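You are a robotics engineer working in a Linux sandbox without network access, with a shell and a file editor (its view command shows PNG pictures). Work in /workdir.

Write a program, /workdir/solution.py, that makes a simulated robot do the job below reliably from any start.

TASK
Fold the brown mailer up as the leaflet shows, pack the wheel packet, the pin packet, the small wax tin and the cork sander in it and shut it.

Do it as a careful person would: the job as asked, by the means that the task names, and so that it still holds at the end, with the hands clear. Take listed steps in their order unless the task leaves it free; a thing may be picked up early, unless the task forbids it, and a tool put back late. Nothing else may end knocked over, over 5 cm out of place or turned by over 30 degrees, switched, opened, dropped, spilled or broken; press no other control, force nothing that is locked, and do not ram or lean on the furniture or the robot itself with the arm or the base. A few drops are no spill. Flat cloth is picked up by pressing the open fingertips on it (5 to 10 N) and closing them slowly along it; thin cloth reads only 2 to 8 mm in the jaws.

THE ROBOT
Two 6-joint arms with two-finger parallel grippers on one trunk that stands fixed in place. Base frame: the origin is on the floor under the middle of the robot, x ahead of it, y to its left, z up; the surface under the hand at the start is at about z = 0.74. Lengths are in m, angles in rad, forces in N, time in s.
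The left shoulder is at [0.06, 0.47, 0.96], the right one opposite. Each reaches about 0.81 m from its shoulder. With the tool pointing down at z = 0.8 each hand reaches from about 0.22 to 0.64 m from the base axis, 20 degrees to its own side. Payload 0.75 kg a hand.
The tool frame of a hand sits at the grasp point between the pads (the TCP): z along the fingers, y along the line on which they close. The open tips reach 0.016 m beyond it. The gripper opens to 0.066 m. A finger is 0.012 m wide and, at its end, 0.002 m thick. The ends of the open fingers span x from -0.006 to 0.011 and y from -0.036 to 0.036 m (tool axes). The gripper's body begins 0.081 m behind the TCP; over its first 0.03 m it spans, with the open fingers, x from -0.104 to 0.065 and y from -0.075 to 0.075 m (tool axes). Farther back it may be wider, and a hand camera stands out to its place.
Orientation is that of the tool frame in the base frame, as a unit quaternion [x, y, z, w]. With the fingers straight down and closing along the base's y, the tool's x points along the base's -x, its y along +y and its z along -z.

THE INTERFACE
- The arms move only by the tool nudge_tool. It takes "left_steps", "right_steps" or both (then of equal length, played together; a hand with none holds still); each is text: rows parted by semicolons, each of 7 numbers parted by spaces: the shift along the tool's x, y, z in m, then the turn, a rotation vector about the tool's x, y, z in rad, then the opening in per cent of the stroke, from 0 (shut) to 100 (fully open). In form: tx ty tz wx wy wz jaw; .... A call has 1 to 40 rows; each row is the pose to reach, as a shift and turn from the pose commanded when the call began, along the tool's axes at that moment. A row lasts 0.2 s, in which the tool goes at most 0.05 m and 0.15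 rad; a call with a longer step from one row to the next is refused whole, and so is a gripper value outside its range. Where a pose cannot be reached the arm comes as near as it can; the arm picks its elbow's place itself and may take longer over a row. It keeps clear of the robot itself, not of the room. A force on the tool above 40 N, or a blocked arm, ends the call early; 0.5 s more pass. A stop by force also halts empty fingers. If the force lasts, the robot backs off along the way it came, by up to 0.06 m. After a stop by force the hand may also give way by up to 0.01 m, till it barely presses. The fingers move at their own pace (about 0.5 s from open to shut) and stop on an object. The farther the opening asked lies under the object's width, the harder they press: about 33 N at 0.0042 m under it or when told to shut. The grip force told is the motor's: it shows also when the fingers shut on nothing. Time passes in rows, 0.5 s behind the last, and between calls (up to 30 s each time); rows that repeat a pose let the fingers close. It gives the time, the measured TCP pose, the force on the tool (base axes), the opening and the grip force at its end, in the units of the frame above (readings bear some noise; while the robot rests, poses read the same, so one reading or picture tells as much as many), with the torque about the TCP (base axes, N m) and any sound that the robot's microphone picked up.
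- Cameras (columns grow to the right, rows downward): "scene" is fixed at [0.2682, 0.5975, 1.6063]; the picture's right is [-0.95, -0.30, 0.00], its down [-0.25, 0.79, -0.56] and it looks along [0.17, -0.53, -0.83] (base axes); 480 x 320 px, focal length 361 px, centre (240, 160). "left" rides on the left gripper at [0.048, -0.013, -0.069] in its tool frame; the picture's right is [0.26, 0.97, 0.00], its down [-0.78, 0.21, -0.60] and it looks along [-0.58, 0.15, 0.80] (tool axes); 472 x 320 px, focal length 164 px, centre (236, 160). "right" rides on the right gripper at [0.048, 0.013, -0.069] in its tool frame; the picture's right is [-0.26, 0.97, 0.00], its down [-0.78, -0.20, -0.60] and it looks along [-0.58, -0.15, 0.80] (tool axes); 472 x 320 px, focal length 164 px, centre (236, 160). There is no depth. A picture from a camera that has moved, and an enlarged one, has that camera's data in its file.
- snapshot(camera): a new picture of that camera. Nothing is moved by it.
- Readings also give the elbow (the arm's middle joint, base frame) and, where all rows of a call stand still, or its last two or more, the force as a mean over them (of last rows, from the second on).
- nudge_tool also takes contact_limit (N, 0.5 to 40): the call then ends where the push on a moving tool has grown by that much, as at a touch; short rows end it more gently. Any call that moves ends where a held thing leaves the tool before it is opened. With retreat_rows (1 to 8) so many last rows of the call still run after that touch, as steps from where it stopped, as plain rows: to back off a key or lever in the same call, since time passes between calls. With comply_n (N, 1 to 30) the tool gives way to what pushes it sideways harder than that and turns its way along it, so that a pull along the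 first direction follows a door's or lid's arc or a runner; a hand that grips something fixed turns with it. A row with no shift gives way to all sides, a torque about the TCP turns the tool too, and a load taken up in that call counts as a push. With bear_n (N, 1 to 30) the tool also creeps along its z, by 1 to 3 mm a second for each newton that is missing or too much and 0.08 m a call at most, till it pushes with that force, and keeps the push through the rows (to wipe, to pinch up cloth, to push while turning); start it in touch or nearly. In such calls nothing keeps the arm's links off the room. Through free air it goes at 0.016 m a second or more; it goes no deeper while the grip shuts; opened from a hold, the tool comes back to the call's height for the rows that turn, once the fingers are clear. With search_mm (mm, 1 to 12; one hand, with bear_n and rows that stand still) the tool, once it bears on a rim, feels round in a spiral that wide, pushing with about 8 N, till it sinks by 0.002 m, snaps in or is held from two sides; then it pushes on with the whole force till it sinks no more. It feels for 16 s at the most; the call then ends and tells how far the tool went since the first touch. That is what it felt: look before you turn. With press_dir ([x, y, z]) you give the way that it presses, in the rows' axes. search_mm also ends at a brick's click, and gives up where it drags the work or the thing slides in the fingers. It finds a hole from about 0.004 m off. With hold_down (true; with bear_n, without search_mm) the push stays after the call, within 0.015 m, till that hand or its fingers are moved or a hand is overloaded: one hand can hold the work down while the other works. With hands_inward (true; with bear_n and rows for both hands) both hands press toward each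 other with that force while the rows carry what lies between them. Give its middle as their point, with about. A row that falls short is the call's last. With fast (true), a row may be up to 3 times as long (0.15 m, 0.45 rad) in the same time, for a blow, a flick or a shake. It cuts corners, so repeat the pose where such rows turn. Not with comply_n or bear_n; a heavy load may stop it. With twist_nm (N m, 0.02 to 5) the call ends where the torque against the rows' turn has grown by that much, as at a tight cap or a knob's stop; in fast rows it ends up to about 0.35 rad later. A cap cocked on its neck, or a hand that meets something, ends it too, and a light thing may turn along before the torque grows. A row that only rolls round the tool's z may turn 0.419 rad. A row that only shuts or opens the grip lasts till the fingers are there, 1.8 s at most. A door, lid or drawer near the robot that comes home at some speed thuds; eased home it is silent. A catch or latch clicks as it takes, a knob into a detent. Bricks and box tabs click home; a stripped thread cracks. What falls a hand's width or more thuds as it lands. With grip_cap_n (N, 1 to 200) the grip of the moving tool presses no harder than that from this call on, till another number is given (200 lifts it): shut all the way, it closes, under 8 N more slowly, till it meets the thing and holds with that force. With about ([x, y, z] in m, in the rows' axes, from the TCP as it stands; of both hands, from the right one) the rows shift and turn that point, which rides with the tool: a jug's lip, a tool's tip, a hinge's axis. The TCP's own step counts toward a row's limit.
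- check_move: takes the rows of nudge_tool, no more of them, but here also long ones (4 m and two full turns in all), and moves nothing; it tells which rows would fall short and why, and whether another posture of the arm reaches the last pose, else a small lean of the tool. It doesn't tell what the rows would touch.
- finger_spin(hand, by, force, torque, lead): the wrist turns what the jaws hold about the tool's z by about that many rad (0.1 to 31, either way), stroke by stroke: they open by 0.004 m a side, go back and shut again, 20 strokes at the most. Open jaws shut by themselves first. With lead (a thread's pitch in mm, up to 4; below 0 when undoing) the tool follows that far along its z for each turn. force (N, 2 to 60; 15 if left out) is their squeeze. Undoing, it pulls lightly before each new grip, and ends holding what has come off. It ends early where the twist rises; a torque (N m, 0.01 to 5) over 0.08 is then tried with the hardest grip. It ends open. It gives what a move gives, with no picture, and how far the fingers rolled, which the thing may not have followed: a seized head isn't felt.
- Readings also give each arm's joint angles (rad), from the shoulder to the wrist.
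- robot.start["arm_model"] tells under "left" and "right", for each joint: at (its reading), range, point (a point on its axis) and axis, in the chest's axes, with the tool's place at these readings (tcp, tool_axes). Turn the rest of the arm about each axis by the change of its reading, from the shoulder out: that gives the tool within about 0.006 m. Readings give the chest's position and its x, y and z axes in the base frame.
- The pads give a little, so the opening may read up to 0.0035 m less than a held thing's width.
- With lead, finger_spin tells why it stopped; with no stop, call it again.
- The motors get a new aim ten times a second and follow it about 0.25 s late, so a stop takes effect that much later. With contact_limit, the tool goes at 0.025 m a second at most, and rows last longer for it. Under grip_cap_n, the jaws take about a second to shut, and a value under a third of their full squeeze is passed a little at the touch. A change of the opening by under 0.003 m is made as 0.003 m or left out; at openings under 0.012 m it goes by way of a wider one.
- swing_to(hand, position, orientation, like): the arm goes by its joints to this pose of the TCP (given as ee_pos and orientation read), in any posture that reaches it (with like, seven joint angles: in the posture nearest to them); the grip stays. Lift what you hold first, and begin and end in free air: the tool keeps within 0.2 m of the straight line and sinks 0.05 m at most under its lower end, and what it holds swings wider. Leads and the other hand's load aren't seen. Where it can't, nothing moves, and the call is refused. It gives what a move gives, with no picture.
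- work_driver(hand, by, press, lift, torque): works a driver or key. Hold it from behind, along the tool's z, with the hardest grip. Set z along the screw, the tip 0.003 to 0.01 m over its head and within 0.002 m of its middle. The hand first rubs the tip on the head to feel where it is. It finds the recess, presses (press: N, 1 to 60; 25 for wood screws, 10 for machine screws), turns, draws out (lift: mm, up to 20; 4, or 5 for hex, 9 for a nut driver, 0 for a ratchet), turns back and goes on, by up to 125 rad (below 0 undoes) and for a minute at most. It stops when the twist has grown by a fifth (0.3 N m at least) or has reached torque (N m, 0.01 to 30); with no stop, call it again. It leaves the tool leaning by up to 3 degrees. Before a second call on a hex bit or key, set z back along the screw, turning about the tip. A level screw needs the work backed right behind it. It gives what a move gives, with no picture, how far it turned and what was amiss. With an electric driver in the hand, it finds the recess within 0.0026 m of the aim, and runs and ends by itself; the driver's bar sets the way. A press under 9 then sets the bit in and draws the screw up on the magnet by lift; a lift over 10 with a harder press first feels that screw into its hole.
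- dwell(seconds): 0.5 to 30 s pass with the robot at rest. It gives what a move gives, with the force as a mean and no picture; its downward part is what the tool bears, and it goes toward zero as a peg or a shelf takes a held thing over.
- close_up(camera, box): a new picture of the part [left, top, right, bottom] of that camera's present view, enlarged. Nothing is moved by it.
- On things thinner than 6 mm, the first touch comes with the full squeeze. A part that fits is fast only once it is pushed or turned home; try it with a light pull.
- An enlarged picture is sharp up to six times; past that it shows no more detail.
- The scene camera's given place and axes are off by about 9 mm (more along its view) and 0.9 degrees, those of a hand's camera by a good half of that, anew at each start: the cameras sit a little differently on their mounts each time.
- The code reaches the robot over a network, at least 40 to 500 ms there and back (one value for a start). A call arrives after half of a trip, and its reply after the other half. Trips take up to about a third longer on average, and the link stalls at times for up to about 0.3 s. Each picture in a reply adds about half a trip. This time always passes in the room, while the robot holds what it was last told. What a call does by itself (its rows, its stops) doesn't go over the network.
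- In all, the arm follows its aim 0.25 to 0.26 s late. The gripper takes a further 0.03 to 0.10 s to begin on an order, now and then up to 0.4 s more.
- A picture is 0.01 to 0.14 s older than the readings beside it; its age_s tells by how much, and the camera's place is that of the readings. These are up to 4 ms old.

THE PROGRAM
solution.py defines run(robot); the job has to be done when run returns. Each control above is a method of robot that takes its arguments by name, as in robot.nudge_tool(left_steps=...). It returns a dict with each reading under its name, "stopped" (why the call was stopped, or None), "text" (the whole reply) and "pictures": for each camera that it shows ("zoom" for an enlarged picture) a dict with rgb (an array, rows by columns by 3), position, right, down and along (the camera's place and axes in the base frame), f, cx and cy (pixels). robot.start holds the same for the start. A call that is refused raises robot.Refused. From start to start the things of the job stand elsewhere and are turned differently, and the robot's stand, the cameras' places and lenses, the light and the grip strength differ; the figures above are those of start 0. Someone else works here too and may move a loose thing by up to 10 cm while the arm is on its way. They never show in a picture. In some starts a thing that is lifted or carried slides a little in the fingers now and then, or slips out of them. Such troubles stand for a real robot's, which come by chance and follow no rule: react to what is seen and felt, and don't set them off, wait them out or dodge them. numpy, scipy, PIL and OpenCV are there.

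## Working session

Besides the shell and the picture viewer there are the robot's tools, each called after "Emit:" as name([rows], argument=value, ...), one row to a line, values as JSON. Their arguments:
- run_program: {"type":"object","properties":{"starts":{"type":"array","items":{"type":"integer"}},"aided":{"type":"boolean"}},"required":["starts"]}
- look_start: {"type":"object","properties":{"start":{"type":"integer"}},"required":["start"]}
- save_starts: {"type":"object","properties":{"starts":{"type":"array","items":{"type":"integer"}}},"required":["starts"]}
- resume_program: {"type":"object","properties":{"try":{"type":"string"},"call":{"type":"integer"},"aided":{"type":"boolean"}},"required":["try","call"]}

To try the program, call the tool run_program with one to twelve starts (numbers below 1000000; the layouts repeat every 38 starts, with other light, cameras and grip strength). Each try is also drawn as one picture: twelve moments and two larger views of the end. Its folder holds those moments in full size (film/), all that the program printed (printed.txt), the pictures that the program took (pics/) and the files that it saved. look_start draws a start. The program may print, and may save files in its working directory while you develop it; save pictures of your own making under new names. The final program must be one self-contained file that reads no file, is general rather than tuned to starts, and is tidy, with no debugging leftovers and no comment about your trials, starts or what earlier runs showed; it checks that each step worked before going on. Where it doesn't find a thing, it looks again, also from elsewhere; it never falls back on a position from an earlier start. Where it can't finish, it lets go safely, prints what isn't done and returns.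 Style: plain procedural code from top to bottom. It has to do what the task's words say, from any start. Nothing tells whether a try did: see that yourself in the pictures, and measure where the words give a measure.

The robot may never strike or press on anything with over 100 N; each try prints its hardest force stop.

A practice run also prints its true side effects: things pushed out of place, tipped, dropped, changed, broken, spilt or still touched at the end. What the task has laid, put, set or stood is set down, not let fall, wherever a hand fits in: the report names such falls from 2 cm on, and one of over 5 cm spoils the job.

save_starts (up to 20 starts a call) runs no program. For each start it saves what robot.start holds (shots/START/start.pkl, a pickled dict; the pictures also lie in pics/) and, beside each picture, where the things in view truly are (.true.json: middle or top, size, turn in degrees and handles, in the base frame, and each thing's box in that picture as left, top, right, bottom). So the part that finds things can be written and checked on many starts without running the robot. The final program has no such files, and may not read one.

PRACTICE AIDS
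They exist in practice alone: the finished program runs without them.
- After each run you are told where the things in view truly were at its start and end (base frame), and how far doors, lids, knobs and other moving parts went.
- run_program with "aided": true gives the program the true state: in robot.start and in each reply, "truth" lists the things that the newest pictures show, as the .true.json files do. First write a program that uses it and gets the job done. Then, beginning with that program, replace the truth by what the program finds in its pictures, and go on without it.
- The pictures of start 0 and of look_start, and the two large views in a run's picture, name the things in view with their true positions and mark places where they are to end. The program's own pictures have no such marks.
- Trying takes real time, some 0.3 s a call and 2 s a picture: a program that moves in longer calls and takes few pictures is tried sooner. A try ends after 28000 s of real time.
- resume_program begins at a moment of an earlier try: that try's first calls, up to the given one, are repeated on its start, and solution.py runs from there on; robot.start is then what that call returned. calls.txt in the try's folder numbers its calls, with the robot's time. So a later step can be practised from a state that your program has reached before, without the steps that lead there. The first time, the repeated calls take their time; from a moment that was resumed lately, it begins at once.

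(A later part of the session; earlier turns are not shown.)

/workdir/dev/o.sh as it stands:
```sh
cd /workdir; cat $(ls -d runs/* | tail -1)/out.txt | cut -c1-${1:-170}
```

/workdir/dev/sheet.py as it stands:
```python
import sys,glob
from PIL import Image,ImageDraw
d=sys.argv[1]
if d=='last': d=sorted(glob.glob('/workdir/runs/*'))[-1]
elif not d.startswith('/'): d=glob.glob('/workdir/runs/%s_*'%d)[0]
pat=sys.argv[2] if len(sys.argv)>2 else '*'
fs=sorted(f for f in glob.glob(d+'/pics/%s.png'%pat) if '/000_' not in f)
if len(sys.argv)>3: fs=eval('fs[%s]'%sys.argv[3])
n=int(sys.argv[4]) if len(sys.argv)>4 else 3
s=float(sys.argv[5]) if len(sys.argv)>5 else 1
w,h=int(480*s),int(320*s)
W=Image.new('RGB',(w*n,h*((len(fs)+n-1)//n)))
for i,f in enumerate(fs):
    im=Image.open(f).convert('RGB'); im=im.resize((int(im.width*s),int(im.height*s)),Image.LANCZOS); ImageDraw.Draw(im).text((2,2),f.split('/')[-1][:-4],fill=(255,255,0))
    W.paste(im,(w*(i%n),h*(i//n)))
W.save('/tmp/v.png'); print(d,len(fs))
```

Emit:
run_program(starts=[36], aided=true)

```text
start 36: the program ran to its end; ended at 50 s after 38 calls; force stops 0; side effects: post box is still touched; picture: runs/012_start36/film.png
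truly, at the start (base frame, m): brown mailer middle [0.33, 0.13, 0.741], turned -84.0 degrees; wheel packet middle [0.423, -0.206, 0.765], turned -6.0 degrees; brown mailer inside top [0.334, 0.13, 0.743], turned -84.0 degrees; pin packet middle [0.421, -0.278, 0.765], turned 7.0 degrees; small wax tin middle [0.329, -0.206, 0.765], turned -90.0 degrees; cork sander middle [0.329, -0.278, 0.765], turned -12.0 degrees; goods board middle [0.375, -0.24, 0.748], turned -90.0 degrees; brown mailer right outer wall middle [0.343, 0.008, 0.741], turned to -0.0 degrees (shut 90.0, open 0.0); brown mailer right back ear middle [0.426, 0.024, 0.741], turned to 0.0 degrees (shut 90.0, open 0.0); brown mailer back wall middle [0.416, 0.139, 0.741], turned to -0.0 degrees (shut 90.0, open 0.0); brown mailer right wall top middle [0.346, -0.024, 0.741], turned to 0.0 degrees (shut 90.0, open 0.0); brown mailer right front ear middle [0.258, 0.007, 0.741], turned to -0.0 degrees (shut 90.0, open 0.0); brown mailer front wall middle [0.246, 0.121, 0.741], turned to 0.0 degrees (shut 90.0, open 0.0); brown mailer right inner wall middle [0.35, -0.056, 0.741], turned to 0.0 degrees (shut 90.0, open 0.0); brown mailer right lid wing middle [0.51, 0.045, 0.741], turned to 0.0 degrees (shut 90.0, open 0.0); brown mailer lid middle [0.499, 0.147, 0.741], turned to -0.0 degrees (shut 90.0, open 0.0)
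truly, at the end (base frame, m): brown mailer middle [0.33, 0.129, 0.741], turned -84.0 degrees; wheel packet middle [0.423, -0.206, 0.765], turned -6.0 degrees; brown mailer inside top [0.334, 0.129, 0.743], turned -84.0 degrees; pin packet middle [0.421, -0.278, 0.765], turned 7.0 degrees; small wax tin middle [0.329, -0.206, 0.765], turned -90.0 degrees; cork sander middle [0.329, -0.278, 0.765], turned -12.0 degrees; brown mailer left inner wall middle [0.311, 0.315, 0.742], turned to 0.1 degrees (shut 90.0, open 0.0); brown mailer right outer wall middle [0.343, 0.007, 0.741], turned to 0.0 degrees (shut 90.0, open 0.0); brown mailer left wall top middle [0.314, 0.283, 0.742], turned to -0.1 degrees (shut 90.0, open 0.0); brown mailer left outer wall middle [0.318, 0.251, 0.742], turned to 0.0 degrees (shut 90.0, open 0.0); brown mailer right wall top middle [0.346, -0.025, 0.742], turned to -0.0 degrees (shut 90.0, open 0.0); brown mailer right front ear middle [0.259, 0.006, 0.742], turned to 0.0 degrees (shut 90.0, open 0.0); brown mailer right back ear middle [0.426, 0.023, 0.741], turned to 0.0 degrees (shut 90.0, open 0.0); brown mailer front wall middle [0.246, 0.12, 0.742], turned to 0.0 degrees (shut 90.0, open 0.0); brown mailer back wall middle [0.416, 0.138, 0.741], turned to 0.0 degrees (shut 90.0, open 0.0); brown mailer right inner wall middle [0.35, -0.057, 0.742], turned to -0.0 degrees (shut 90.0, open 0.0)
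truly, parts that move: brown mailer right outer wall turns from 90 (shut) to 0 (open) degrees: -0 at the start, -0 to -0 on the way, 0 at the end; brown mailer right back ear turns from 90 (shut) to 0 (open) degrees: 0 at the start, 0 to 0 on the way, 0 at the end; brown mailer back wall turns from 90 (shut) to 0 (open) degrees: -0 at the start, -0 to -0 on the way, 0 at the end; brown mailer right wall top turns from 90 (shut) to 0 (open) degrees: 0 at the start, 0 to 0 on the way, -0 at the end; brown mailer right front ear turns from 90 (shut) to 0 (open) degrees: -0 at the start, -0 to -0 on the way, 0 at the end; brown mailer front wall turns from 90 (shut) to 0 (open) degrees: 0 at the start, 0 to 0 on the way, 0 at the end; brown mailer right inner wall turns from 90 (shut) to 0 (open) degrees: 0 at the start, 0 to 0 on the way, -0 at the end; brown mailer right lid wing turns from 90 (shut) to 0 (open) degrees: 0 at the start, 0 to 0 on the way, 0 at the end
```

```bash
cd /workdir; dev/o.sh; python3 dev/sheet.py last '*' 0:12 4 .75
```

```text
l [-3.1  0.1 -3.1] [ -6.  -5.  -3.  12.   4. -10.] [-1. -1.  1.  1. -1. -1.]
r [ -1.3  -4.2 -12.1] [  0. -15.  -8.   6.  -2.  -1.] [ 1.  1. -1. -1. -1. -1.]
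(0, 0, -50) [-3.2  1.5 -4.8] [  9. -18.  -5.  -6.   1.  13.] [-1.  1.  1.  1. -1. -1.]
(0, 0, -30) [-2.4  0.3 -2.5] [ -4.  -5.  -3.   9.   5. -10.] [ 1. -1. -1. -1.  1.  1.]
(30, 0, -30) [-1.1  1.8 -3.3] [  8. -12.  -3.  -6.   0.  16.] [ 1.  1. -1.  1. -1.  1.]
(30, 30, -30) [-1.1 -0.2 -0.7] [ 2. -4. -0. -1. -5. -1.] [-1.  1. -1. -1.  1.  1.]
(0, 0, -30) [-0.7 -1.5 -0.3] [-6. -2.  1.  1. -0.  3.] [-1. -1.  1. -1.  1. -1.]
(0, 0, -25) [-0.7  0.3 -0.8] [-1. -1. -1.  2.  2. -2.] [-1. -1. -1. -1.  1.  1.]
(0, 0, -30) [0.6 0.  0.2] [-1.  1.  2.  2.  2. -4.] [-1.   1.   0.5  1.  -1.  -1. ]
(5, 0, -30) [-0.9 -1.5 -1.6] [-8. -5. -1. -3.  5. -8.] [ 1.   1.   0.7  1.  -1.   1. ]
(0, 0, -80) [-1.3  1.1 -0.2] [ 4.  1. -1.  9. -2.  1.] [-1.  1.  1.  1. -1. -1.]
(0, 0, -50) [-2.6 -3.2 -7.2] [ -0.  -5. -12.  -7.   5.   9.] [-0.6  1.   1.   1.  -1.  -1. ]
(0, 0, -30) [ -1.8  -2.5 -12.2] [  0. -20.   1.  -5.  -5.   2.] [-0.7 -1.  -1.  -1.   1.   1. ]
(30, 0, -30) [-1.4 -1.2 -7.8] [ -3. -13.   0.  11.  -0. -11.] [-1. -1.  1.  1. -1. -1.]
(30, 30, -30) [-0.7 -2.3 -4.5] [  2.  -2. -12.  -7.  11.   7.] [-1.  1. -1.  1.  1. -1.]
(0, 0, -30) [ 0.7 -0.7 -3.3] [  4.  -6.   1. -10.   0.  11.] [ 1.  1. -1. -1.  1.  1.]
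(0, 0, -25) [-1.2  0.1 -3.4] [-3. -8.  6.  6. -7. -8.] [ 1. -1. -1. -1.  1.  1.]
(0, 0, -30) [-2.5 -0.9 -0.9] [-4.  3. -7.  4.  0. -7.] [-0.9 -0.9  1.   1.  -1.  -1. ]
(5, 0, -30) [-0.1 -0.  -0.9] [ 1. -2. -0. -3.  1.  3.] [-1. -1.  1.  1. -1. -1.]
(0, 0, -80) [0.6 2.  1.3] [-0. -3.  9. -1. -4.  4.] [ 1.  1. -1. -1. -1.  1.]
#24 over r [59.6  0.2 15.3] F [ 1. -1.  2.] g0.0 | box [0. 0. 1.] -84.0 0 
#25 on r [57.9  0.1  9.5] F [ 0. -3.  3.] g0.0 | box [0. 0. 1.] -84.0 0 
#26 hold r [57.9  0.2  9.2] F [-9.  4. 16.] g0.0 | box [0. 0. 1.] -84.0 0 
#27 over l [-228.9    1.6   10. ] F [-0. -4.  4.] g0.0 | box [0. 0. 1.] -84.0 0 
#28 down l [-227.9    1.3    4.2] F [-0. -1.  3.] g0.0 | box [0. 0. 1.] -84.0 0 
#29 down l [-227.4    1.3    2.1] F [-1. -0.  2.] g0.0 | box [0. 0. 1.] -84.0 0 
#30 down l [-228.1   -0.1    0.2] F [ 0. -3.  2.] g0.0 | box [0. 0. 1.] -84.0 0 
#31 down l [-227.7    1.5   -0.9] F [-1. -3.  3.] g0.0 | box [0. 0. 1.] -84.0 0 
#32 push l [-216.9    2.2   -0.3] F [-3.  1.  0.] g0.0 | box [0. 0. 1.] -84.0 0 
#33 push l [-215.6    3.5    0.3] F [-13.  -1.  13.] g0.0 | box [ 1. -0.  1.] -84.0 0 
#35 lift l [-207.2   -0.6    4.1] F [ 1.  3. -4.] g0.0 | box [ 1. -0.  1.] -84.0 0 
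#36 lift l [-202.6   -0.2   14. ] F [-0.  4. -4.] g0.0 | box [ 1. -0.  1.] -84.0 0 
/workdir/runs/012_start36 3
```

View /tmp/v.png

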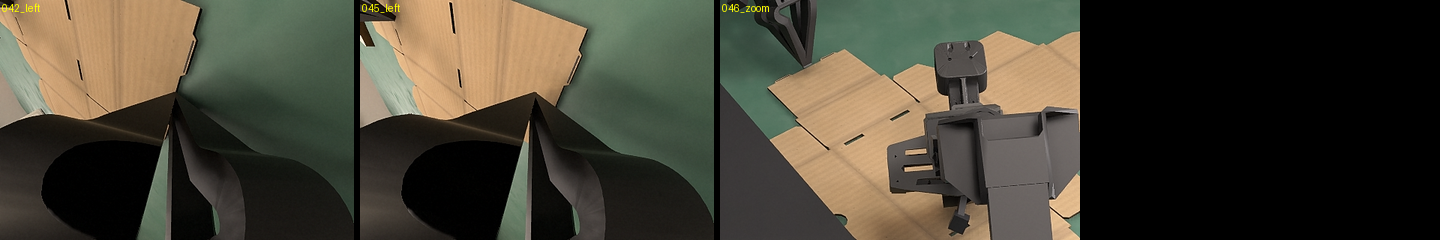

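```bash
cd /workdir; ls; ls dev; wc -l dev/*.py
```

```text
__pycache__
dev
pics
runs
shots
solution.py
start0
arm.py
b.sh
base.py
dbg.py
exp.py
exph.py
flatfit.py
head.py
kin.py
ld.py
mock.py
model.py
o.sh
plot.py
sheet.py
  158 dev/arm.py
  139 dev/base.py
   32 dev/dbg.py
   32 dev/exp.py
   29 dev/exph.py
   73 dev/flatfit.py
   24 dev/head.py
   51 dev/kin.py
    5 dev/ld.py
   58 dev/mock.py
   46 dev/model.py
   15 dev/plot.py
   16 dev/sheet.py
  678 total
```

```bash
cd /workdir/dev; cat head.py kin.py arm.py
```

```text
import numpy as np
import cv2
from scipy.ndimage import map_coordinates
from scipy.spatial.transform import Rotation as Rot


def unit(v):
    v = np.asarray(v, float)
    return v / np.linalg.norm(v)


def rotv(v):
    return cv2.Rodrigues(np.asarray(v, float).reshape(3, 1))[0]


def turn_of(R):
    return Rot.from_matrix(R).as_rotvec()


def frame(z, y):
    """Tool axes with the fingers along z, closing as nearly as may be along y."""
    z = unit(z)
    y = unit(np.asarray(y, float) - z * np.dot(y, z))
    return np.column_stack([np.cross(y, z), y, z])


SIDE = {'left': 1, 'right': -1}
UPPER, FORE, HAND, BEND = 0.3059, 0.2999, 0.1999, 0.1962


def shoulder(h):
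    return np.array([0.06, 0.47 * SIDE[h], 0.96])


def joints(h, p, R, flip=False):
    """Joint angles (six) for a TCP pose, or None when the wrist is out of reach."""
    w = p - HAND * R[:, 2] - shoulder(h)
    d = np.linalg.norm(w)
    if not 0.1 < d < UPPER + FORE - 0.001:
        return None
    az = np.arctan2(w[1], w[0])
    line = np.arctan2(np.hypot(w[0], w[1]), w[2])
    upper = line - np.arccos((UPPER ** 2 + d * d - FORE ** 2) / (2 * UPPER * d))
    fore = line + np.arccos((FORE ** 2 + d * d - UPPER ** 2) / (2 * FORE * d))
    M = (rotv([0, 0, az]) @ rotv([0, fore, 0])).T @ R
    s = -1 if flip else 1
    roll = np.arctan2(s * M[1, 2], s * M[0, 2])
    pitch = s * np.arccos(np.clip(M[2, 2], -1, 1))
    spin = np.arctan2(s * M[2, 1], -s * M[2, 0])
    k = -SIDE[h]
    return np.array([k * az, upper - BEND, fore - upper + BEND, k * roll, pitch, k * spin])


def pose_of(h, q):
    k = -SIDE[h]
    A = rotv([0, 0, k * q[0]])
    F = A @ rotv([0, q[1] + q[2], 0])
    R = F @ rotv([0, 0, k * q[3]]) @ rotv([0, q[4], 0]) @ rotv([0, 0, k * q[5]])
    return shoulder(h) + UPPER * (A @ rotv([0, q[1] + BEND, 0]))[:, 2] + FORE * F[:, 2] + HAND * R[:, 2], R


def jacobian(h, q):
    """Rows: TCP shift and turn (base axes) for a turn of each joint."""
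    p, R = pose_of(h, q)
    J = np.zeros((6, 6))
    for j in range(6):
        p1, R1 = pose_of(h, q + 1e-6 * np.eye(6)[j])
        M = R1 @ R.T
        J[:, j] = np.r_[p1 - p, M[2, 1], M[0, 2], M[1, 0]] / 1e-6
    return J


def weight(q):
    """Gravity's moment on the shoulder, in kg m."""
    return 0.741 * np.sin(q[1] + BEND) + 0.453 * np.sin(q[1] + q[2]) + 0.09 * np.sin(q[1] + q[2] + q[4] * np.cos(q[3]))


TIP = 0.016
UP = np.array([0, 0, 1.0])
STIFF = np.array([250.0, 265, 227, 30, 100, 30])
S = {}


class Trouble(Exception):
    pass


def note_readings(r):
    for h in SIDE:
        if h + '_ee_pos' in r:
            a = S[h]
            a['p'] = np.array(r[h + '_ee_pos'])
            a['R'] = Rot.from_quat(r[h + '_orientation']).as_matrix()
            a['q'] = np.delete(r[h + '_joint angles'], 2)
            a['q'][:3] += np.linalg.lstsq(jacobian(h, a['q'])[:3, :3], a['p'] - pose_of(h, a['q'])[0], rcond=0.05)[0]
            a['f'] = np.array(r.get(h + '_mean force', r[h + '_ft_force']))
            a['gap'] = r[h + '_finger_gap']
    return r


def call(name, **args):
    return note_readings(getattr(S['robot'], name)(**args))


def tip_pose(h, q):
    """Where the fingertips truly are at these joint readings."""
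    p, R = pose_of(h, q + S[h]['off'])
    return p + TIP * R[:, 2], R


def tip(h):
    return tip_pose(h, S[h]['q'])[0]


def aim(h):
    return tip_pose(h, S[h]['want'])


def reading_for(h, P, R):
    q = joints(h, P - TIP * R[:, 2], R)
    return None if q is None else q - S[h]['off']


def lag(h, q, way):
    """How far the command must lead each joint as it moves this way (-1 to 1) against its friction."""
    g = weight(q)
    friction = np.array([0.003, 0.012 + 0.009 * g, 0.009, 0.0045, 0.006, 0.0045])
    trim = S[h]['trim']
    return way * friction + np.array([0, 0.01 - 0.02 * g, 0, 0, -0.002, 0]) + np.where(way > 0, trim[0], trim[1]) * np.abs(way)


def begin(robot):
    S['robot'] = robot
    for h in SIDE:
        S[h] = dict(off=np.zeros(6), mount=np.zeros(6), way=np.zeros(6), trim=np.zeros((2, 6)), push=np.zeros(3))
    note_readings(robot.start)
    call('dwell', seconds=0.5)
    for h in SIDE:
        a = S[h]
        a['cmd'] = a['p'], a['R']
        call('swing_to', hand=h, position=a['p'].tolist(), orientation=Rot.from_matrix(a['R']).as_quat().tolist())
        a['want'] = a['q'].copy()
        a['jaw'] = min(100.0, round(a['gap'] / 0.066 * 100 + 0.4))


def line(h, points, step=0.03, turn=0.1):
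    """Joint rows that take the fingertips straight through points, each (place, axes, opening)."""
    p, R = aim(h)
    rows = []
    for p1, R1, jaw in points:
        w = turn_of(R.T @ R1)
        n = max(1, int(np.ceil(max(np.linalg.norm(p1 - p) / step, np.linalg.norm(w) / turn) - 1e-6)))
        for k in range(1, n + 1):
            q = reading_for(h, p + (p1 - p) * k / n, R @ rotv(w * k / n))
            if q is None:
                raise Trouble('the %s arm cannot reach %s' % (h, np.round(p1, 3)))
            rows.append((q, jaw))
        p, R = p1, R1
    return rows


def sweep(h, q1, jaw, q0=None):
    """Joint rows that turn all joints evenly to q1."""
    q0 = S[h]['want'] if q0 is None else q0
    n = int(max(np.abs(q1 - q0).max() / 0.1, np.abs((q1 - q0)[[1, 2, 4]].sum()) / 0.1,
                np.linalg.norm(pose_of(h, q1)[0] - pose_of(h, q0)[0]) / 0.035)) + 1
    return [(q0 + (q1 - q0) * k / n, jaw) for k in range(1, n + 1)]


def play(rows, push=None, learn=False, **options):
    """Play joint rows of one or both arms; push is the force that a hand is to exert from now on."""
    n = max(len(v) for v in rows.values())
    poses = {}
    for h, v in rows.items():
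        a = S[h]
        a['push'] = np.asarray((push or {}).get(h, np.zeros(3)), float)
        last, poses[h] = a['q'], []
        for q, jaw in v + [v[-1]] * (n - len(v)):
            a['way'] = np.clip(a['way'] + (q - last) / 0.0015, -1, 1)
            lead = lag(h, q, a['way'])
            if a['push'].any():
                lead = lead + jacobian(h, q)[:3].T @ a['push'] / STIFF
            poses[h].append(pose_of(h, q + lead) + (jaw,))
            last = q
    steps = {h: [] for h in rows}
    for k in range(n):
        before = {h: steps[h][-1] if k else S[h]['cmd'] for h in rows}
        w = {h: turn_of(before[h][1].T @ poses[h][k][1]) for h in rows}
        m = int(max(max(np.linalg.norm(poses[h][k][0] - before[h][0]) / 0.048, np.linalg.norm(w[h]) / 0.145) for h in rows)) + 1
        for h in rows:
            p, R = before[h][:2]
            steps[h] += [(p + (poses[h][k][0] - p) * i / m, R @ rotv(w[h] * i / m), poses[h][k][2]) for i in range(1, m + 1)]
    start = {h: S[h]['q'] for h in rows}
    k = 0
    while k < len(steps[h]):
        end = min(k + 40, len(steps[h]))
        for h in rows:
            while any(np.linalg.norm(turn_of(S[h]['cmd'][1].T @ R)) > 2.8 for _, R, _ in steps[h][k:end]):
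                end -= 1
        text = {}
        for h in rows:
            p0, R0 = S[h]['cmd']
            text[h + '_steps'] = ';'.join(' '.join('%.6f' % x for x in [*(R0.T @ (p - p0)), *turn_of(R0.T @ R), jaw])
                                          for p, R, jaw in steps[h][k:end])
            S[h]['cmd'], S[h]['jaw'] = steps[h][end - 1][:2], steps[h][end - 1][2]
        r = call('nudge_tool', **text, **options)
        if r['stopped'] or 'out of reach' in r['text']:
            for h in rows:
                a = S[h]
                a['cmd'], a['want'], a['way'] = (a['p'], a['R']), a['q'].copy(), np.zeros(6)
            print('move cut short:', r['stopped'] or r['text'].split('\n')[-1])
            return False
        k = end
    for h, v in rows.items():
        a = S[h]
        a['want'] = v[-1][0]
        if learn:
            moved = (np.abs(a['way']) > 0.99) & ((a['q'] - start[h]) * a['way'] > 0.004)
            miss = np.clip(a['want'] - a['q'], -0.01, 0.01) * moved
            a['trim'] += 0.6 * np.array([miss * (a['way'] > 0), miss * (a['way'] < 0)])
    return True


def go(h, P, R=None, jaw=None, step=0.03, turn=0.1, push=None, **options):
    point = np.asarray(P, float), aim(h)[1] if R is None else R, S[h]['jaw'] if jaw is None else jaw
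    return play({h: line(h, [point], step, turn)}, push=None if push is None else {h: push}, **options)


def swing(h, P, R, jaw=None):
    q = reading_for(h, np.asarray(P, float), R)
    if q is None:
        raise Trouble('the %s arm cannot reach %s' % (h, np.round(P, 3)))
    return play({h: sweep(h, q, S[h]['jaw'] if jaw is None else jaw)}, learn=True)
```

```bash
cd /workdir/dev; cat model.py dbg.py exph.py exp.py; cat b.sh o.sh mock.py sheet.py
```

```text
# The blank, in mm: u to the right, v toward the lid. Each panel: parent, a point on its crease, crease direction, outline.
CARD = 3.0
TABLE = 0.74


def mirrored(half):
    return half + [(-u, v) for u, v in half[::-1]]


PANELS = {
    'base': (None, None, None, mirrored([(93.3, -56.5), (93.3, 56.5)])),
    'front': ('base', (0, -56.5), (-1, 0), mirrored([(4.2, -104.6), (8.8, -108.6), (11, -114.8), (89.9, -114.8), (89.9, -56.5)])),
    'back': ('base', (0, 56.5), (1, 0), mirrored([(89.9, 56.5), (89.9, 114.4)])),
    'lid': ('back', (0, 114.4), (1, 0), mirrored([(82.2, 114.4), (82.2, 224.6)])),
    'flap': ('lid', (0, 224.3), (1, 0), mirrored([(77.3, 224.6), (77.2, 254.2), (75.5, 262.9), (70.7, 270.4), (62.7, 275.2), (55, 276.7)])),
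}
EAR = [(89.9, 59.6), (137.8, 59.7), (141.8, 63.7), (141.8, 96.7), (117.6, 110.6), (89.9, 112.5)]
for tag, sign in (('R', 1), ('L', -1)):
    for name, parent, crease, outline in (
            ('outer', 'base', 93.3, [(93.3, -56.9), (99, -57.8), (151.3, -57.8), (151.3, 57.8), (99, 57.8), (93.3, 56.9)]),
            ('top', 'outer' + tag, 151.3, [(151.3, -53.7), (158, -53.5), (158, 53.5), (151.3, 53.7)]),
            ('inner', 'top' + tag, 158, [(158, -53.5), (213.5, -50.6), (213.5, 50.6), (158, 53.5)]),
            ('earF', 'front', 89.9, [(u, -v) for u, v in EAR[::-1]]),
            ('earB', 'back', 89.9, EAR),
            ('wing', 'lid', 81.9, [(82.2, 117.5), (91.2, 119), (98.8, 123), (106.5, 129.3), (114.6, 138.8), (123.3, 150.9),
                                   (130.4, 163.7), (130.4, 200.8), (82.2, 217.6)])):
        PANELS[name + tag] = (parent, (sign * crease, 0), (0, -sign), [(sign * u, v) for u, v in outline[::sign]])
SLOTS = [[(a * 84.2, b * 17.8), (a * 84.2, b * 41.4), (a * 88.9, b * 41.4), (a * 88.9, b * 17.8)][::a * b] for a in (1, -1) for b in (1, -1)]


def fold(angles):
    """Each panel's rotation and offset in the mailer's frame, for crease angles in degrees."""
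    out = {}
    for name, (parent, at, axis, _) in PANELS.items():
        if parent is None:
            out[name] = np.eye(3), np.zeros(3)
            continue
        R0, t0 = out[parent]
        c, s = np.cos(np.radians(angles.get(name, 0))), np.sin(np.radians(angles.get(name, 0)))
        x, y = axis
        R = np.array([[c + x * x * (1 - c), 0, y * s], [0, c + y * y * (1 - c), -x * s], [-y * s, x * s, c]])
        p = np.array([at[0], at[1], CARD / 2])
        out[name] = R0 @ R, t0 + R0 @ (p - R @ p)
    return out


# ---- development helpers ----
import pickle
np.set_printoptions(precision=4, suppress=True, linewidth=160)
LOG=[]; TR={}; SEEN=[]
OUT=open('out.txt','w')
def print(*a):
    OUT.write(' '.join(str(x) for x in a)+'\n'); OUT.flush()
SHORT={'front wall':'front','back wall':'back','lid':'lid','tuck flap':'flap'}
for _s,_t in(('left','L'),('right','R')):
    SHORT.update({_s+' outer wall':'outer'+_t,_s+' wall top':'top'+_t,_s+' inner wall':'inner'+_t,_s+' front ear':'earF'+_t,_s+' back ear':'earB'+_t,_s+' lid wing':'wing'+_t})
def _truth(r):
    if 'truth' in r:
        SEEN.clear()
        for t in r['truth']:
            n=t['name'].replace('brown mailer ',''); n=SHORT.get(n,n); TR[n]=t; SEEN.append(n)
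def call(name, **args):
    r=note_readings(getattr(S['robot'], name)(**args)); _truth(r); S['t']=r.get('t',S.get('t',0))
    r['state']={h:{k:np.copy(S[h][k]) for k in('off','mount','way','q','want') if k in S[h]} for h in SIDE}
    LOG.append((name,args,r))
    for l in r['text'].split('\n'):
        if 'sound' in l or 'click' in l or 'heard' in l: print('   SOUND',l)
    return r
def save(): pickle.dump(LOG,open('log.pkl','wb'))
def tangles(names=None):
    return ' '.join('%s=%.0f'%(n,TR[n]['now']) for n in sorted(SEEN) if 'now' in TR[n] and (abs(TR[n]['now'])>.7 if names is None else n in names))
def tframe():
    m=TR['brown mailer']; return np.array([m['centre'][0],m['centre'][1],.74]),rotv([0,0,np.radians(m['yaw'])])
def rep(tag,h='left'):
    m=TR.get('brown mailer'); B=S['B']
    print('#%d'%len(LOG),tag,h[0],np.round(B.T@(tip(h)-S['c'])*1000,1),'F',np.round(B.T@S[h]['f']),'g%.1f'%(S[h]['gap']*1000),*(['| box',np.round(B.T@(np.array(m['centre'])-S['c'])*1000),m['yaw'],m['tilt'],tangles()] if m else []))


def W(u,v,z): return S['c']+S['B']@np.array([u,v,z])/1000
def D(u,v,z): return S['B']@np.array([u,v,z],float)
def tl(d,t):
    t=np.radians(t); return unit(D(d[0],d[1],0))*np.sin(t)-np.array([0,0,np.cos(t)])
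def best(h,p,z,y):
    c=[]
    for s in (1,-1):
        R=frame(z,s*np.asarray(y)); q=reading_for(h,p,R)
        if q is not None: c.append((abs(q[5]),s,R))
    return min(c)[2]
def radial(h,P,t,spin=0):
    d=P-shoulder(h); d[2]=0; d=unit(d); t=np.radians(t)
    return frame(d*np.sin(t)-np.array([0,0,np.cos(t)]),np.cross([0,0,1],d))@rotv([0,0,spin])
def project(pic, P):
    d = np.asarray(P) - pic['position']
    z = d @ pic['along']
    return np.stack([pic['cx'] + pic['f'] * (d @ pic['right']) / z, pic['cy'] + pic['f'] * (d @ pic['down']) / z], -1)
def snap(c): return call('snapshot', camera=c)['pictures'][c]
def zoom(c, box): return call('close_up', camera=c, box=[float(b) for b in box])['pictures']['zoom']
def scenezoom(P, half=45):
    c = np.clip(project(S['scene'], P), [half, half / 1.5], [480 - half, 320 - half / 1.5])
    return zoom('scene', [c[0] - half, c[1] - half / 1.5, c[0] + half, c[1] + half / 1.5])
def setup(robot):
    _truth(robot.start); begin(robot)
    S['scene']=robot.start['pictures']['scene'] if 'scene' in robot.start['pictures'] else snap('scene')
    S['c'],S['B']=tframe()
    S['left']['off']=np.radians([2.2,1.5,-1.6,-7.1,1.9,1.0]); S['right']['off']=np.radians([-.5,-.9,1.6,1.8,-1.6,.6])
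def run(robot):
    setup(robot)
    try:
        def err(h,tag): print(tag,np.round((tip(h)-aim(h)[0])*1000,1),np.round((S[h]['want']-S[h]['q'])*1000),np.round(S[h]['way'],1))
        P=W(60,0,3); R=radial('right',P,30)
        RL=best('left',W(-230,0,0),tl((1,0),35),D(1,0,0))
        swing('left',W(-230,0,120),RL,0); err('left','l')
        swing('right',P+UP*.12,R,0); err('right','r')
        for h in SIDE:
            p=aim(h)[0]
            for d in [(0,0,-50),(0,0,-30),(30,0,-30),(30,30,-30),(0,0,-30),(0,0,-25),(0,0,-30),(5,0,-30),(0,0,-80)]:
                go(h,p+D(*d)/1000,step=.01,learn=True); err(h,d)
        go('right',P+UP*.012,step=.01,learn=True);rep('over','right')
        go('right',P+UP*.003,step=.003);rep('on','right')
        go('right',P+UP*.003,push=[0,0,-12]);rep('hold','right')
        S['c'],S['B']=tframe()
        go('left',W(-228,0,10),step=.01,learn=True); rep('over')
        for z in (4,2,0,-1): go('left',W(-228,0,z),step=.003); rep('down')
        go('left',W(-216,0,0),step=.002); rep('push')
        go('left',W(-210,0,0),step=.002); rep('push'); snap('left')
        go('left',W(-208,0,5),step=.002); rep('lift')
        go('left',W(-204,0,15),step=.003); rep('lift'); snap('left'); scenezoom(W(-100,0,30))
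        if TR['outerL']['now']+TR['innerL']['now']<1: return
        go('left',W(-140,0,12),step=.01); rep('under'); scenezoom(W(-100,0,30))
        for a in (45,70,90,110,130):
            r=45; t=np.radians(a)
            go('left',W(-93.3-r*np.cos(t)-3*np.sin(t),0,r*np.sin(t)-3*np.cos(t)),best('left',W(-100,0,0),tl((1,0),max(45,a-20) if a<70 else 55),D(1,0,0)) ,step=.006); rep('arc%d'%a)
            scenezoom(W(-100,0,30))
            go('left',W(-150,0,15),step=.01); rep(' back'); call('dwell',seconds=3); rep(' back')
        scenezoom(W(-100,0,30))
    finally:
        save()
#!/bin/bash
cd /workdir; cat "${@/#/dev/}" > solution.py; python3 -m py_compile solution.py
cd /workdir; cat $(ls -d runs/* | tail -1)/out.txt | cut -c1-${1:-170}
"""ideal robot for dry runs: python3 dev/mock.py START [run call]"""
import sys,os,pickle,json,runpy,glob,numpy as np
from scipy.spatial.transform import Rotation as Rot
sys.path.insert(0,'/workdir/dev')
K={}; exec(open('/workdir/dev/head.py').read()+open('/workdir/dev/kin.py').read(),K)
class Refused(Exception): pass
class Robot:
    Refused=Refused
    def __init__(s,st):
        s.start=pickle.load(open(f'/workdir/shots/{st}/start.pkl','rb'))
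        th={}
        for c in ['scene','left','right']:
            for t in json.load(open(f'/workdir/shots/{st}/pics/000_{c}.true.json'))['things']: th[t['name']]=t
        for n in 'left outer wall,left inner wall,left wall top,right outer wall,right inner wall,right wall top,front wall,back wall,lid,tuck flap,left lid wing,right lid wing,left front ear,left back ear,right front ear,right back ear'.split(','):
            th['brown mailer '+n]={'name':'brown mailer '+n,'now':20.,'centre':[0,0,0],'pivot':[0,0,0]}
        s.start['truth']=s.truth=list(th.values())
        s.a={h:[np.array(s.start[h+'_ee_pos']),Rot.from_quat(s.start[h+'_orientation']).as_matrix(),100] for h in('left','right')}
        s.t=0; s.n=0
    def rep(s,**k):
        s.n+=1
        r={'stopped':None,'text':'','t':s.t,'pictures':{},'truth':s.truth}
        for h,(p,R,j) in s.a.items():
            q=K['joints'](h,p,R); q=np.zeros(6) if q is None else q
            r.update({h+'_ee_pos':list(p),h+'_orientation':list(Rot.from_matrix(R).as_quat()),h+'_ft_force':[0,0,0],h+'_wrist_torque':[0,0,0],h+'_finger_gap':max(j*.00066,.002),h+'_finger_force':0,h+'_joint angles':list(np.insert(q,2,0))})
        r.update(k); return r
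    def nudge_tool(s,left_steps=None,right_steps=None,**o):
        stop=None
        for h,st in(('left',left_steps),('right',right_steps)):
            if not st: continue
            rows=np.array([[float(x) for x in r.split()] for r in st.split(';')]); assert len(rows)<=40
            p0,R0,_=s.a[h]; p,R=p0,R0; q0=K['joints'](h,p,R); bad=set()
            for r in rows:
                p1=p0+R0@r[:3]; R1=R0@Rot.from_rotvec(r[3:6]).as_matrix()
                assert np.linalg.norm(p1-p)<.0501 and Rot.from_matrix(R.T@R1).magnitude()<.1501 and 0<=r[6]<=100
                p,R=p1,R1; q=K['joints'](h,p,R)
                if q is None: bad.add('reach')
                else:
                    if q[4]<.15: bad.add('singular')
                    if q[4]>2.15 or abs(q[3])>3 or abs(q[5])>3 or q[1]>1.2 or q[2]>3.05 or q[1]<-1.8: bad.add('limit')
                    if q0 is not None and abs(q-q0).max()>.4: bad.add('jump')
                q0=q
                for c in [(x,y,z) for x,y,z in [(-.104,.02,-.1),(-.104,-.02,-.1),(.065,0,-.08),(0,.075,-.081),(0,-.075,-.081),(0,.04,-.2),(0,-.04,-.2),(.04,0,-.2),(-.04,0,-.2)]]:
                    w=p+R@c
                    if w[2]<.75: bad.add('table')
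                    if w[2]<.845 and w[0]<.185: bad.add('platform')
                if 'contact_limit' in o and (p+.016*R[:,2])[2]<.741: stop='touch'; break
            if bad: print('call',s.n+1,h,bad,np.round(p,3),q if q is None else np.round(q,2))
            s.a[h]=[p,R,rows[-1,6]]; s.t+=.2*len(rows)+.8
        return s.rep(stopped=stop)
    def swing_to(s,hand,position,orientation,**o):
        s.a[hand][:2]=np.array(position),Rot.from_quat(orientation).as_matrix(); return s.rep()
    def dwell(s,seconds): s.t+=seconds; return s.rep()
    def snapshot(s,camera): return s.rep(pictures={camera:s.start['pictures'][camera]})
    def close_up(s,camera,box): return s.rep(pictures={'zoom':s.start['pictures'][camera]})
if __name__=='__main__':
    os.makedirs('/tmp/mock',exist_ok=True); os.chdir('/tmp/mock')
    for st in sys.argv[1:]:
        r=Robot(int(st)); runpy.run_path('/workdir/solution.py')['run'](r); print('ok',st,r.n,'calls',round(r.t),'s')
import sys,glob
from PIL import Image,ImageDraw
d=sys.argv[1]
if d=='last': d=sorted(glob.glob('/workdir/runs/*'))[-1]
elif not d.startswith('/'): d=glob.glob('/workdir/runs/%s_*'%d)[0]
pat=sys.argv[2] if len(sys.argv)>2 else '*'
fs=sorted(f for f in glob.glob(d+'/pics/%s.png'%pat) if '/000_' not in f)
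if len(sys.argv)>3: fs=eval('fs[%s]'%sys.argv[3])
n=int(sys.argv[4]) if len(sys.argv)>4 else 3
s=float(sys.argv[5]) if len(sys.argv)>5 else 1
w,h=int(480*s),int(320*s)
W=Image.new('RGB',(w*n,h*((len(fs)+n-1)//n)))
for i,f in enumerate(fs):
    im=Image.open(f).convert('RGB'); im=im.resize((int(im.width*s),int(im.height*s)),Image.LANCZOS); ImageDraw.Draw(im).text((2,2),f.split('/')[-1][:-4],fill=(255,255,0))
    W.paste(im,(w*(i%n),h*(i//n)))
W.save('/tmp/v.png'); print(d,len(fs))
```

View /workdir/start0/pics/000_scene.png

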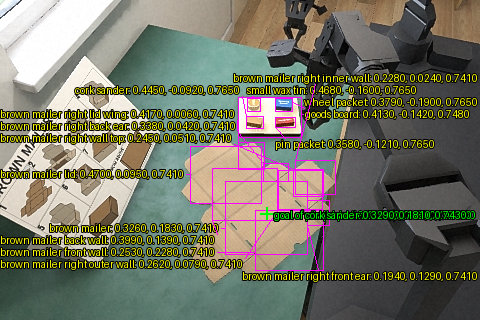

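```bash
cd /workdir; dev/o.sh; ls runs; ls runs/012*; python3 dev/sheet.py last '*' 0:4 2 1
```

```text
l [-3.1  0.1 -3.1] [ -6.  -5.  -3.  12.   4. -10.] [-1. -1.  1.  1. -1. -1.]
r [ -1.3  -4.2 -12.1] [  0. -15.  -8.   6.  -2.  -1.] [ 1.  1. -1. -1. -1. -1.]
(0, 0, -50) [-3.2  1.5 -4.8] [  9. -18.  -5.  -6.   1.  13.] [-1.  1.  1.  1. -1. -1.]
(0, 0, -30) [-2.4  0.3 -2.5] [ -4.  -5.  -3.   9.   5. -10.] [ 1. -1. -1. -1.  1.  1.]
(30, 0, -30) [-1.1  1.8 -3.3] [  8. -12.  -3.  -6.   0.  16.] [ 1.  1. -1.  1. -1.  1.]
(30, 30, -30) [-1.1 -0.2 -0.7] [ 2. -4. -0. -1. -5. -1.] [-1.  1. -1. -1.  1.  1.]
(0, 0, -30) [-0.7 -1.5 -0.3] [-6. -2.  1.  1. -0.  3.] [-1. -1.  1. -1.  1. -1.]
(0, 0, -25) [-0.7  0.3 -0.8] [-1. -1. -1.  2.  2. -2.] [-1. -1. -1. -1.  1.  1.]
(0, 0, -30) [0.6 0.  0.2] [-1.  1.  2.  2.  2. -4.] [-1.   1.   0.5  1.  -1.  -1. ]
(5, 0, -30) [-0.9 -1.5 -1.6] [-8. -5. -1. -3.  5. -8.] [ 1.   1.   0.7  1.  -1.   1. ]
(0, 0, -80) [-1.3  1.1 -0.2] [ 4.  1. -1.  9. -2.  1.] [-1.  1.  1.  1. -1. -1.]
(0, 0, -50) [-2.6 -3.2 -7.2] [ -0.  -5. -12.  -7.   5.   9.] [-0.6  1.   1.   1.  -1.  -1. ]
(0, 0, -30) [ -1.8  -2.5 -12.2] [  0. -20.   1.  -5.  -5.   2.] [-0.7 -1.  -1.  -1.   1.   1. ]
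(30, 0, -30) [-1.4 -1.2 -7.8] [ -3. -13.   0.  11.  -0. -11.] [-1. -1.  1.  1. -1. -1.]
(30, 30, -30) [-0.7 -2.3 -4.5] [  2.  -2. -12.  -7.  11.   7.] [-1.  1. -1.  1.  1. -1.]
(0, 0, -30) [ 0.7 -0.7 -3.3] [  4.  -6.   1. -10.   0.  11.] [ 1.  1. -1. -1.  1.  1.]
(0, 0, -25) [-1.2  0.1 -3.4] [-3. -8.  6.  6. -7. -8.] [ 1. -1. -1. -1.  1.  1.]
(0, 0, -30) [-2.5 -0.9 -0.9] [-4.  3. -7.  4.  0. -7.] [-0.9 -0.9  1.   1.  -1.  -1. ]
(5, 0, -30) [-0.1 -0.  -0.9] [ 1. -2. -0. -3.  1.  3.] [-1. -1.  1.  1. -1. -1.]
(0, 0, -80) [0.6 2.  1.3] [-0. -3.  9. -1. -4.  4.] [ 1.  1. -1. -1. -1.  1.]
#24 over r [59.6  0.2 15.3] F [ 1. -1.  2.] g0.0 | box [0. 0. 1.] -84.0 0 
#25 on r [57.9  0.1  9.5] F [ 0. -3.  3.] g0.0 | box [0. 0. 1.] -84.0 0 
#26 hold r [57.9  0.2  9.2] F [-9.  4. 16.] g0.0 | box [0. 0. 1.] -84.0 0 
#27 over l [-228.9    1.6   10. ] F [-0. -4.  4.] g0.0 | box [0. 0. 1.] -84.0 0 
#28 down l [-227.9    1.3    4.2] F [-0. -1.  3.] g0.0 | box [0. 0. 1.] -84.0 0 
#29 down l [-227.4    1.3    2.1] F [-1. -0.  2.] g0.0 | box [0. 0. 1.] -84.0 0 
#30 down l [-228.1   -0.1    0.2] F [ 0. -3.  2.] g0.0 | box [0. 0. 1.] -84.0 0 
#31 down l [-227.7    1.5   -0.9] F [-1. -3.  3.] g0.0 | box [0. 0. 1.] -84.0 0 
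#32 push l [-216.9    2.2   -0.3] F [-3.  1.  0.] g0.0 | box [0. 0. 1.] -84.0 0 
#33 push l [-215.6    3.5    0.3] F [-13.  -1.  13.] g0.0 | box [ 1. -0.  1.] -84.0 0 
#35 lift l [-207.2   -0.6    4.1] F [ 1.  3. -4.] g0.0 | box [ 1. -0.  1.] -84.0 0 
#36 lift l [-202.6   -0.2   14. ] F [-0.  4. -4.] g0.0 | box [ 1. -0.  1.] -84.0 0 
003_start0
004_start1
005_start36
006_start36
007_start36
008_start36
009_start0
009_start23
009_start36
010_start0
010_start36
011_start36
012_start36
calls.txt
film
film.png
log.pkl
out.txt
pics
printed.txt
solution.py
/workdir/runs/012_start36 3
```

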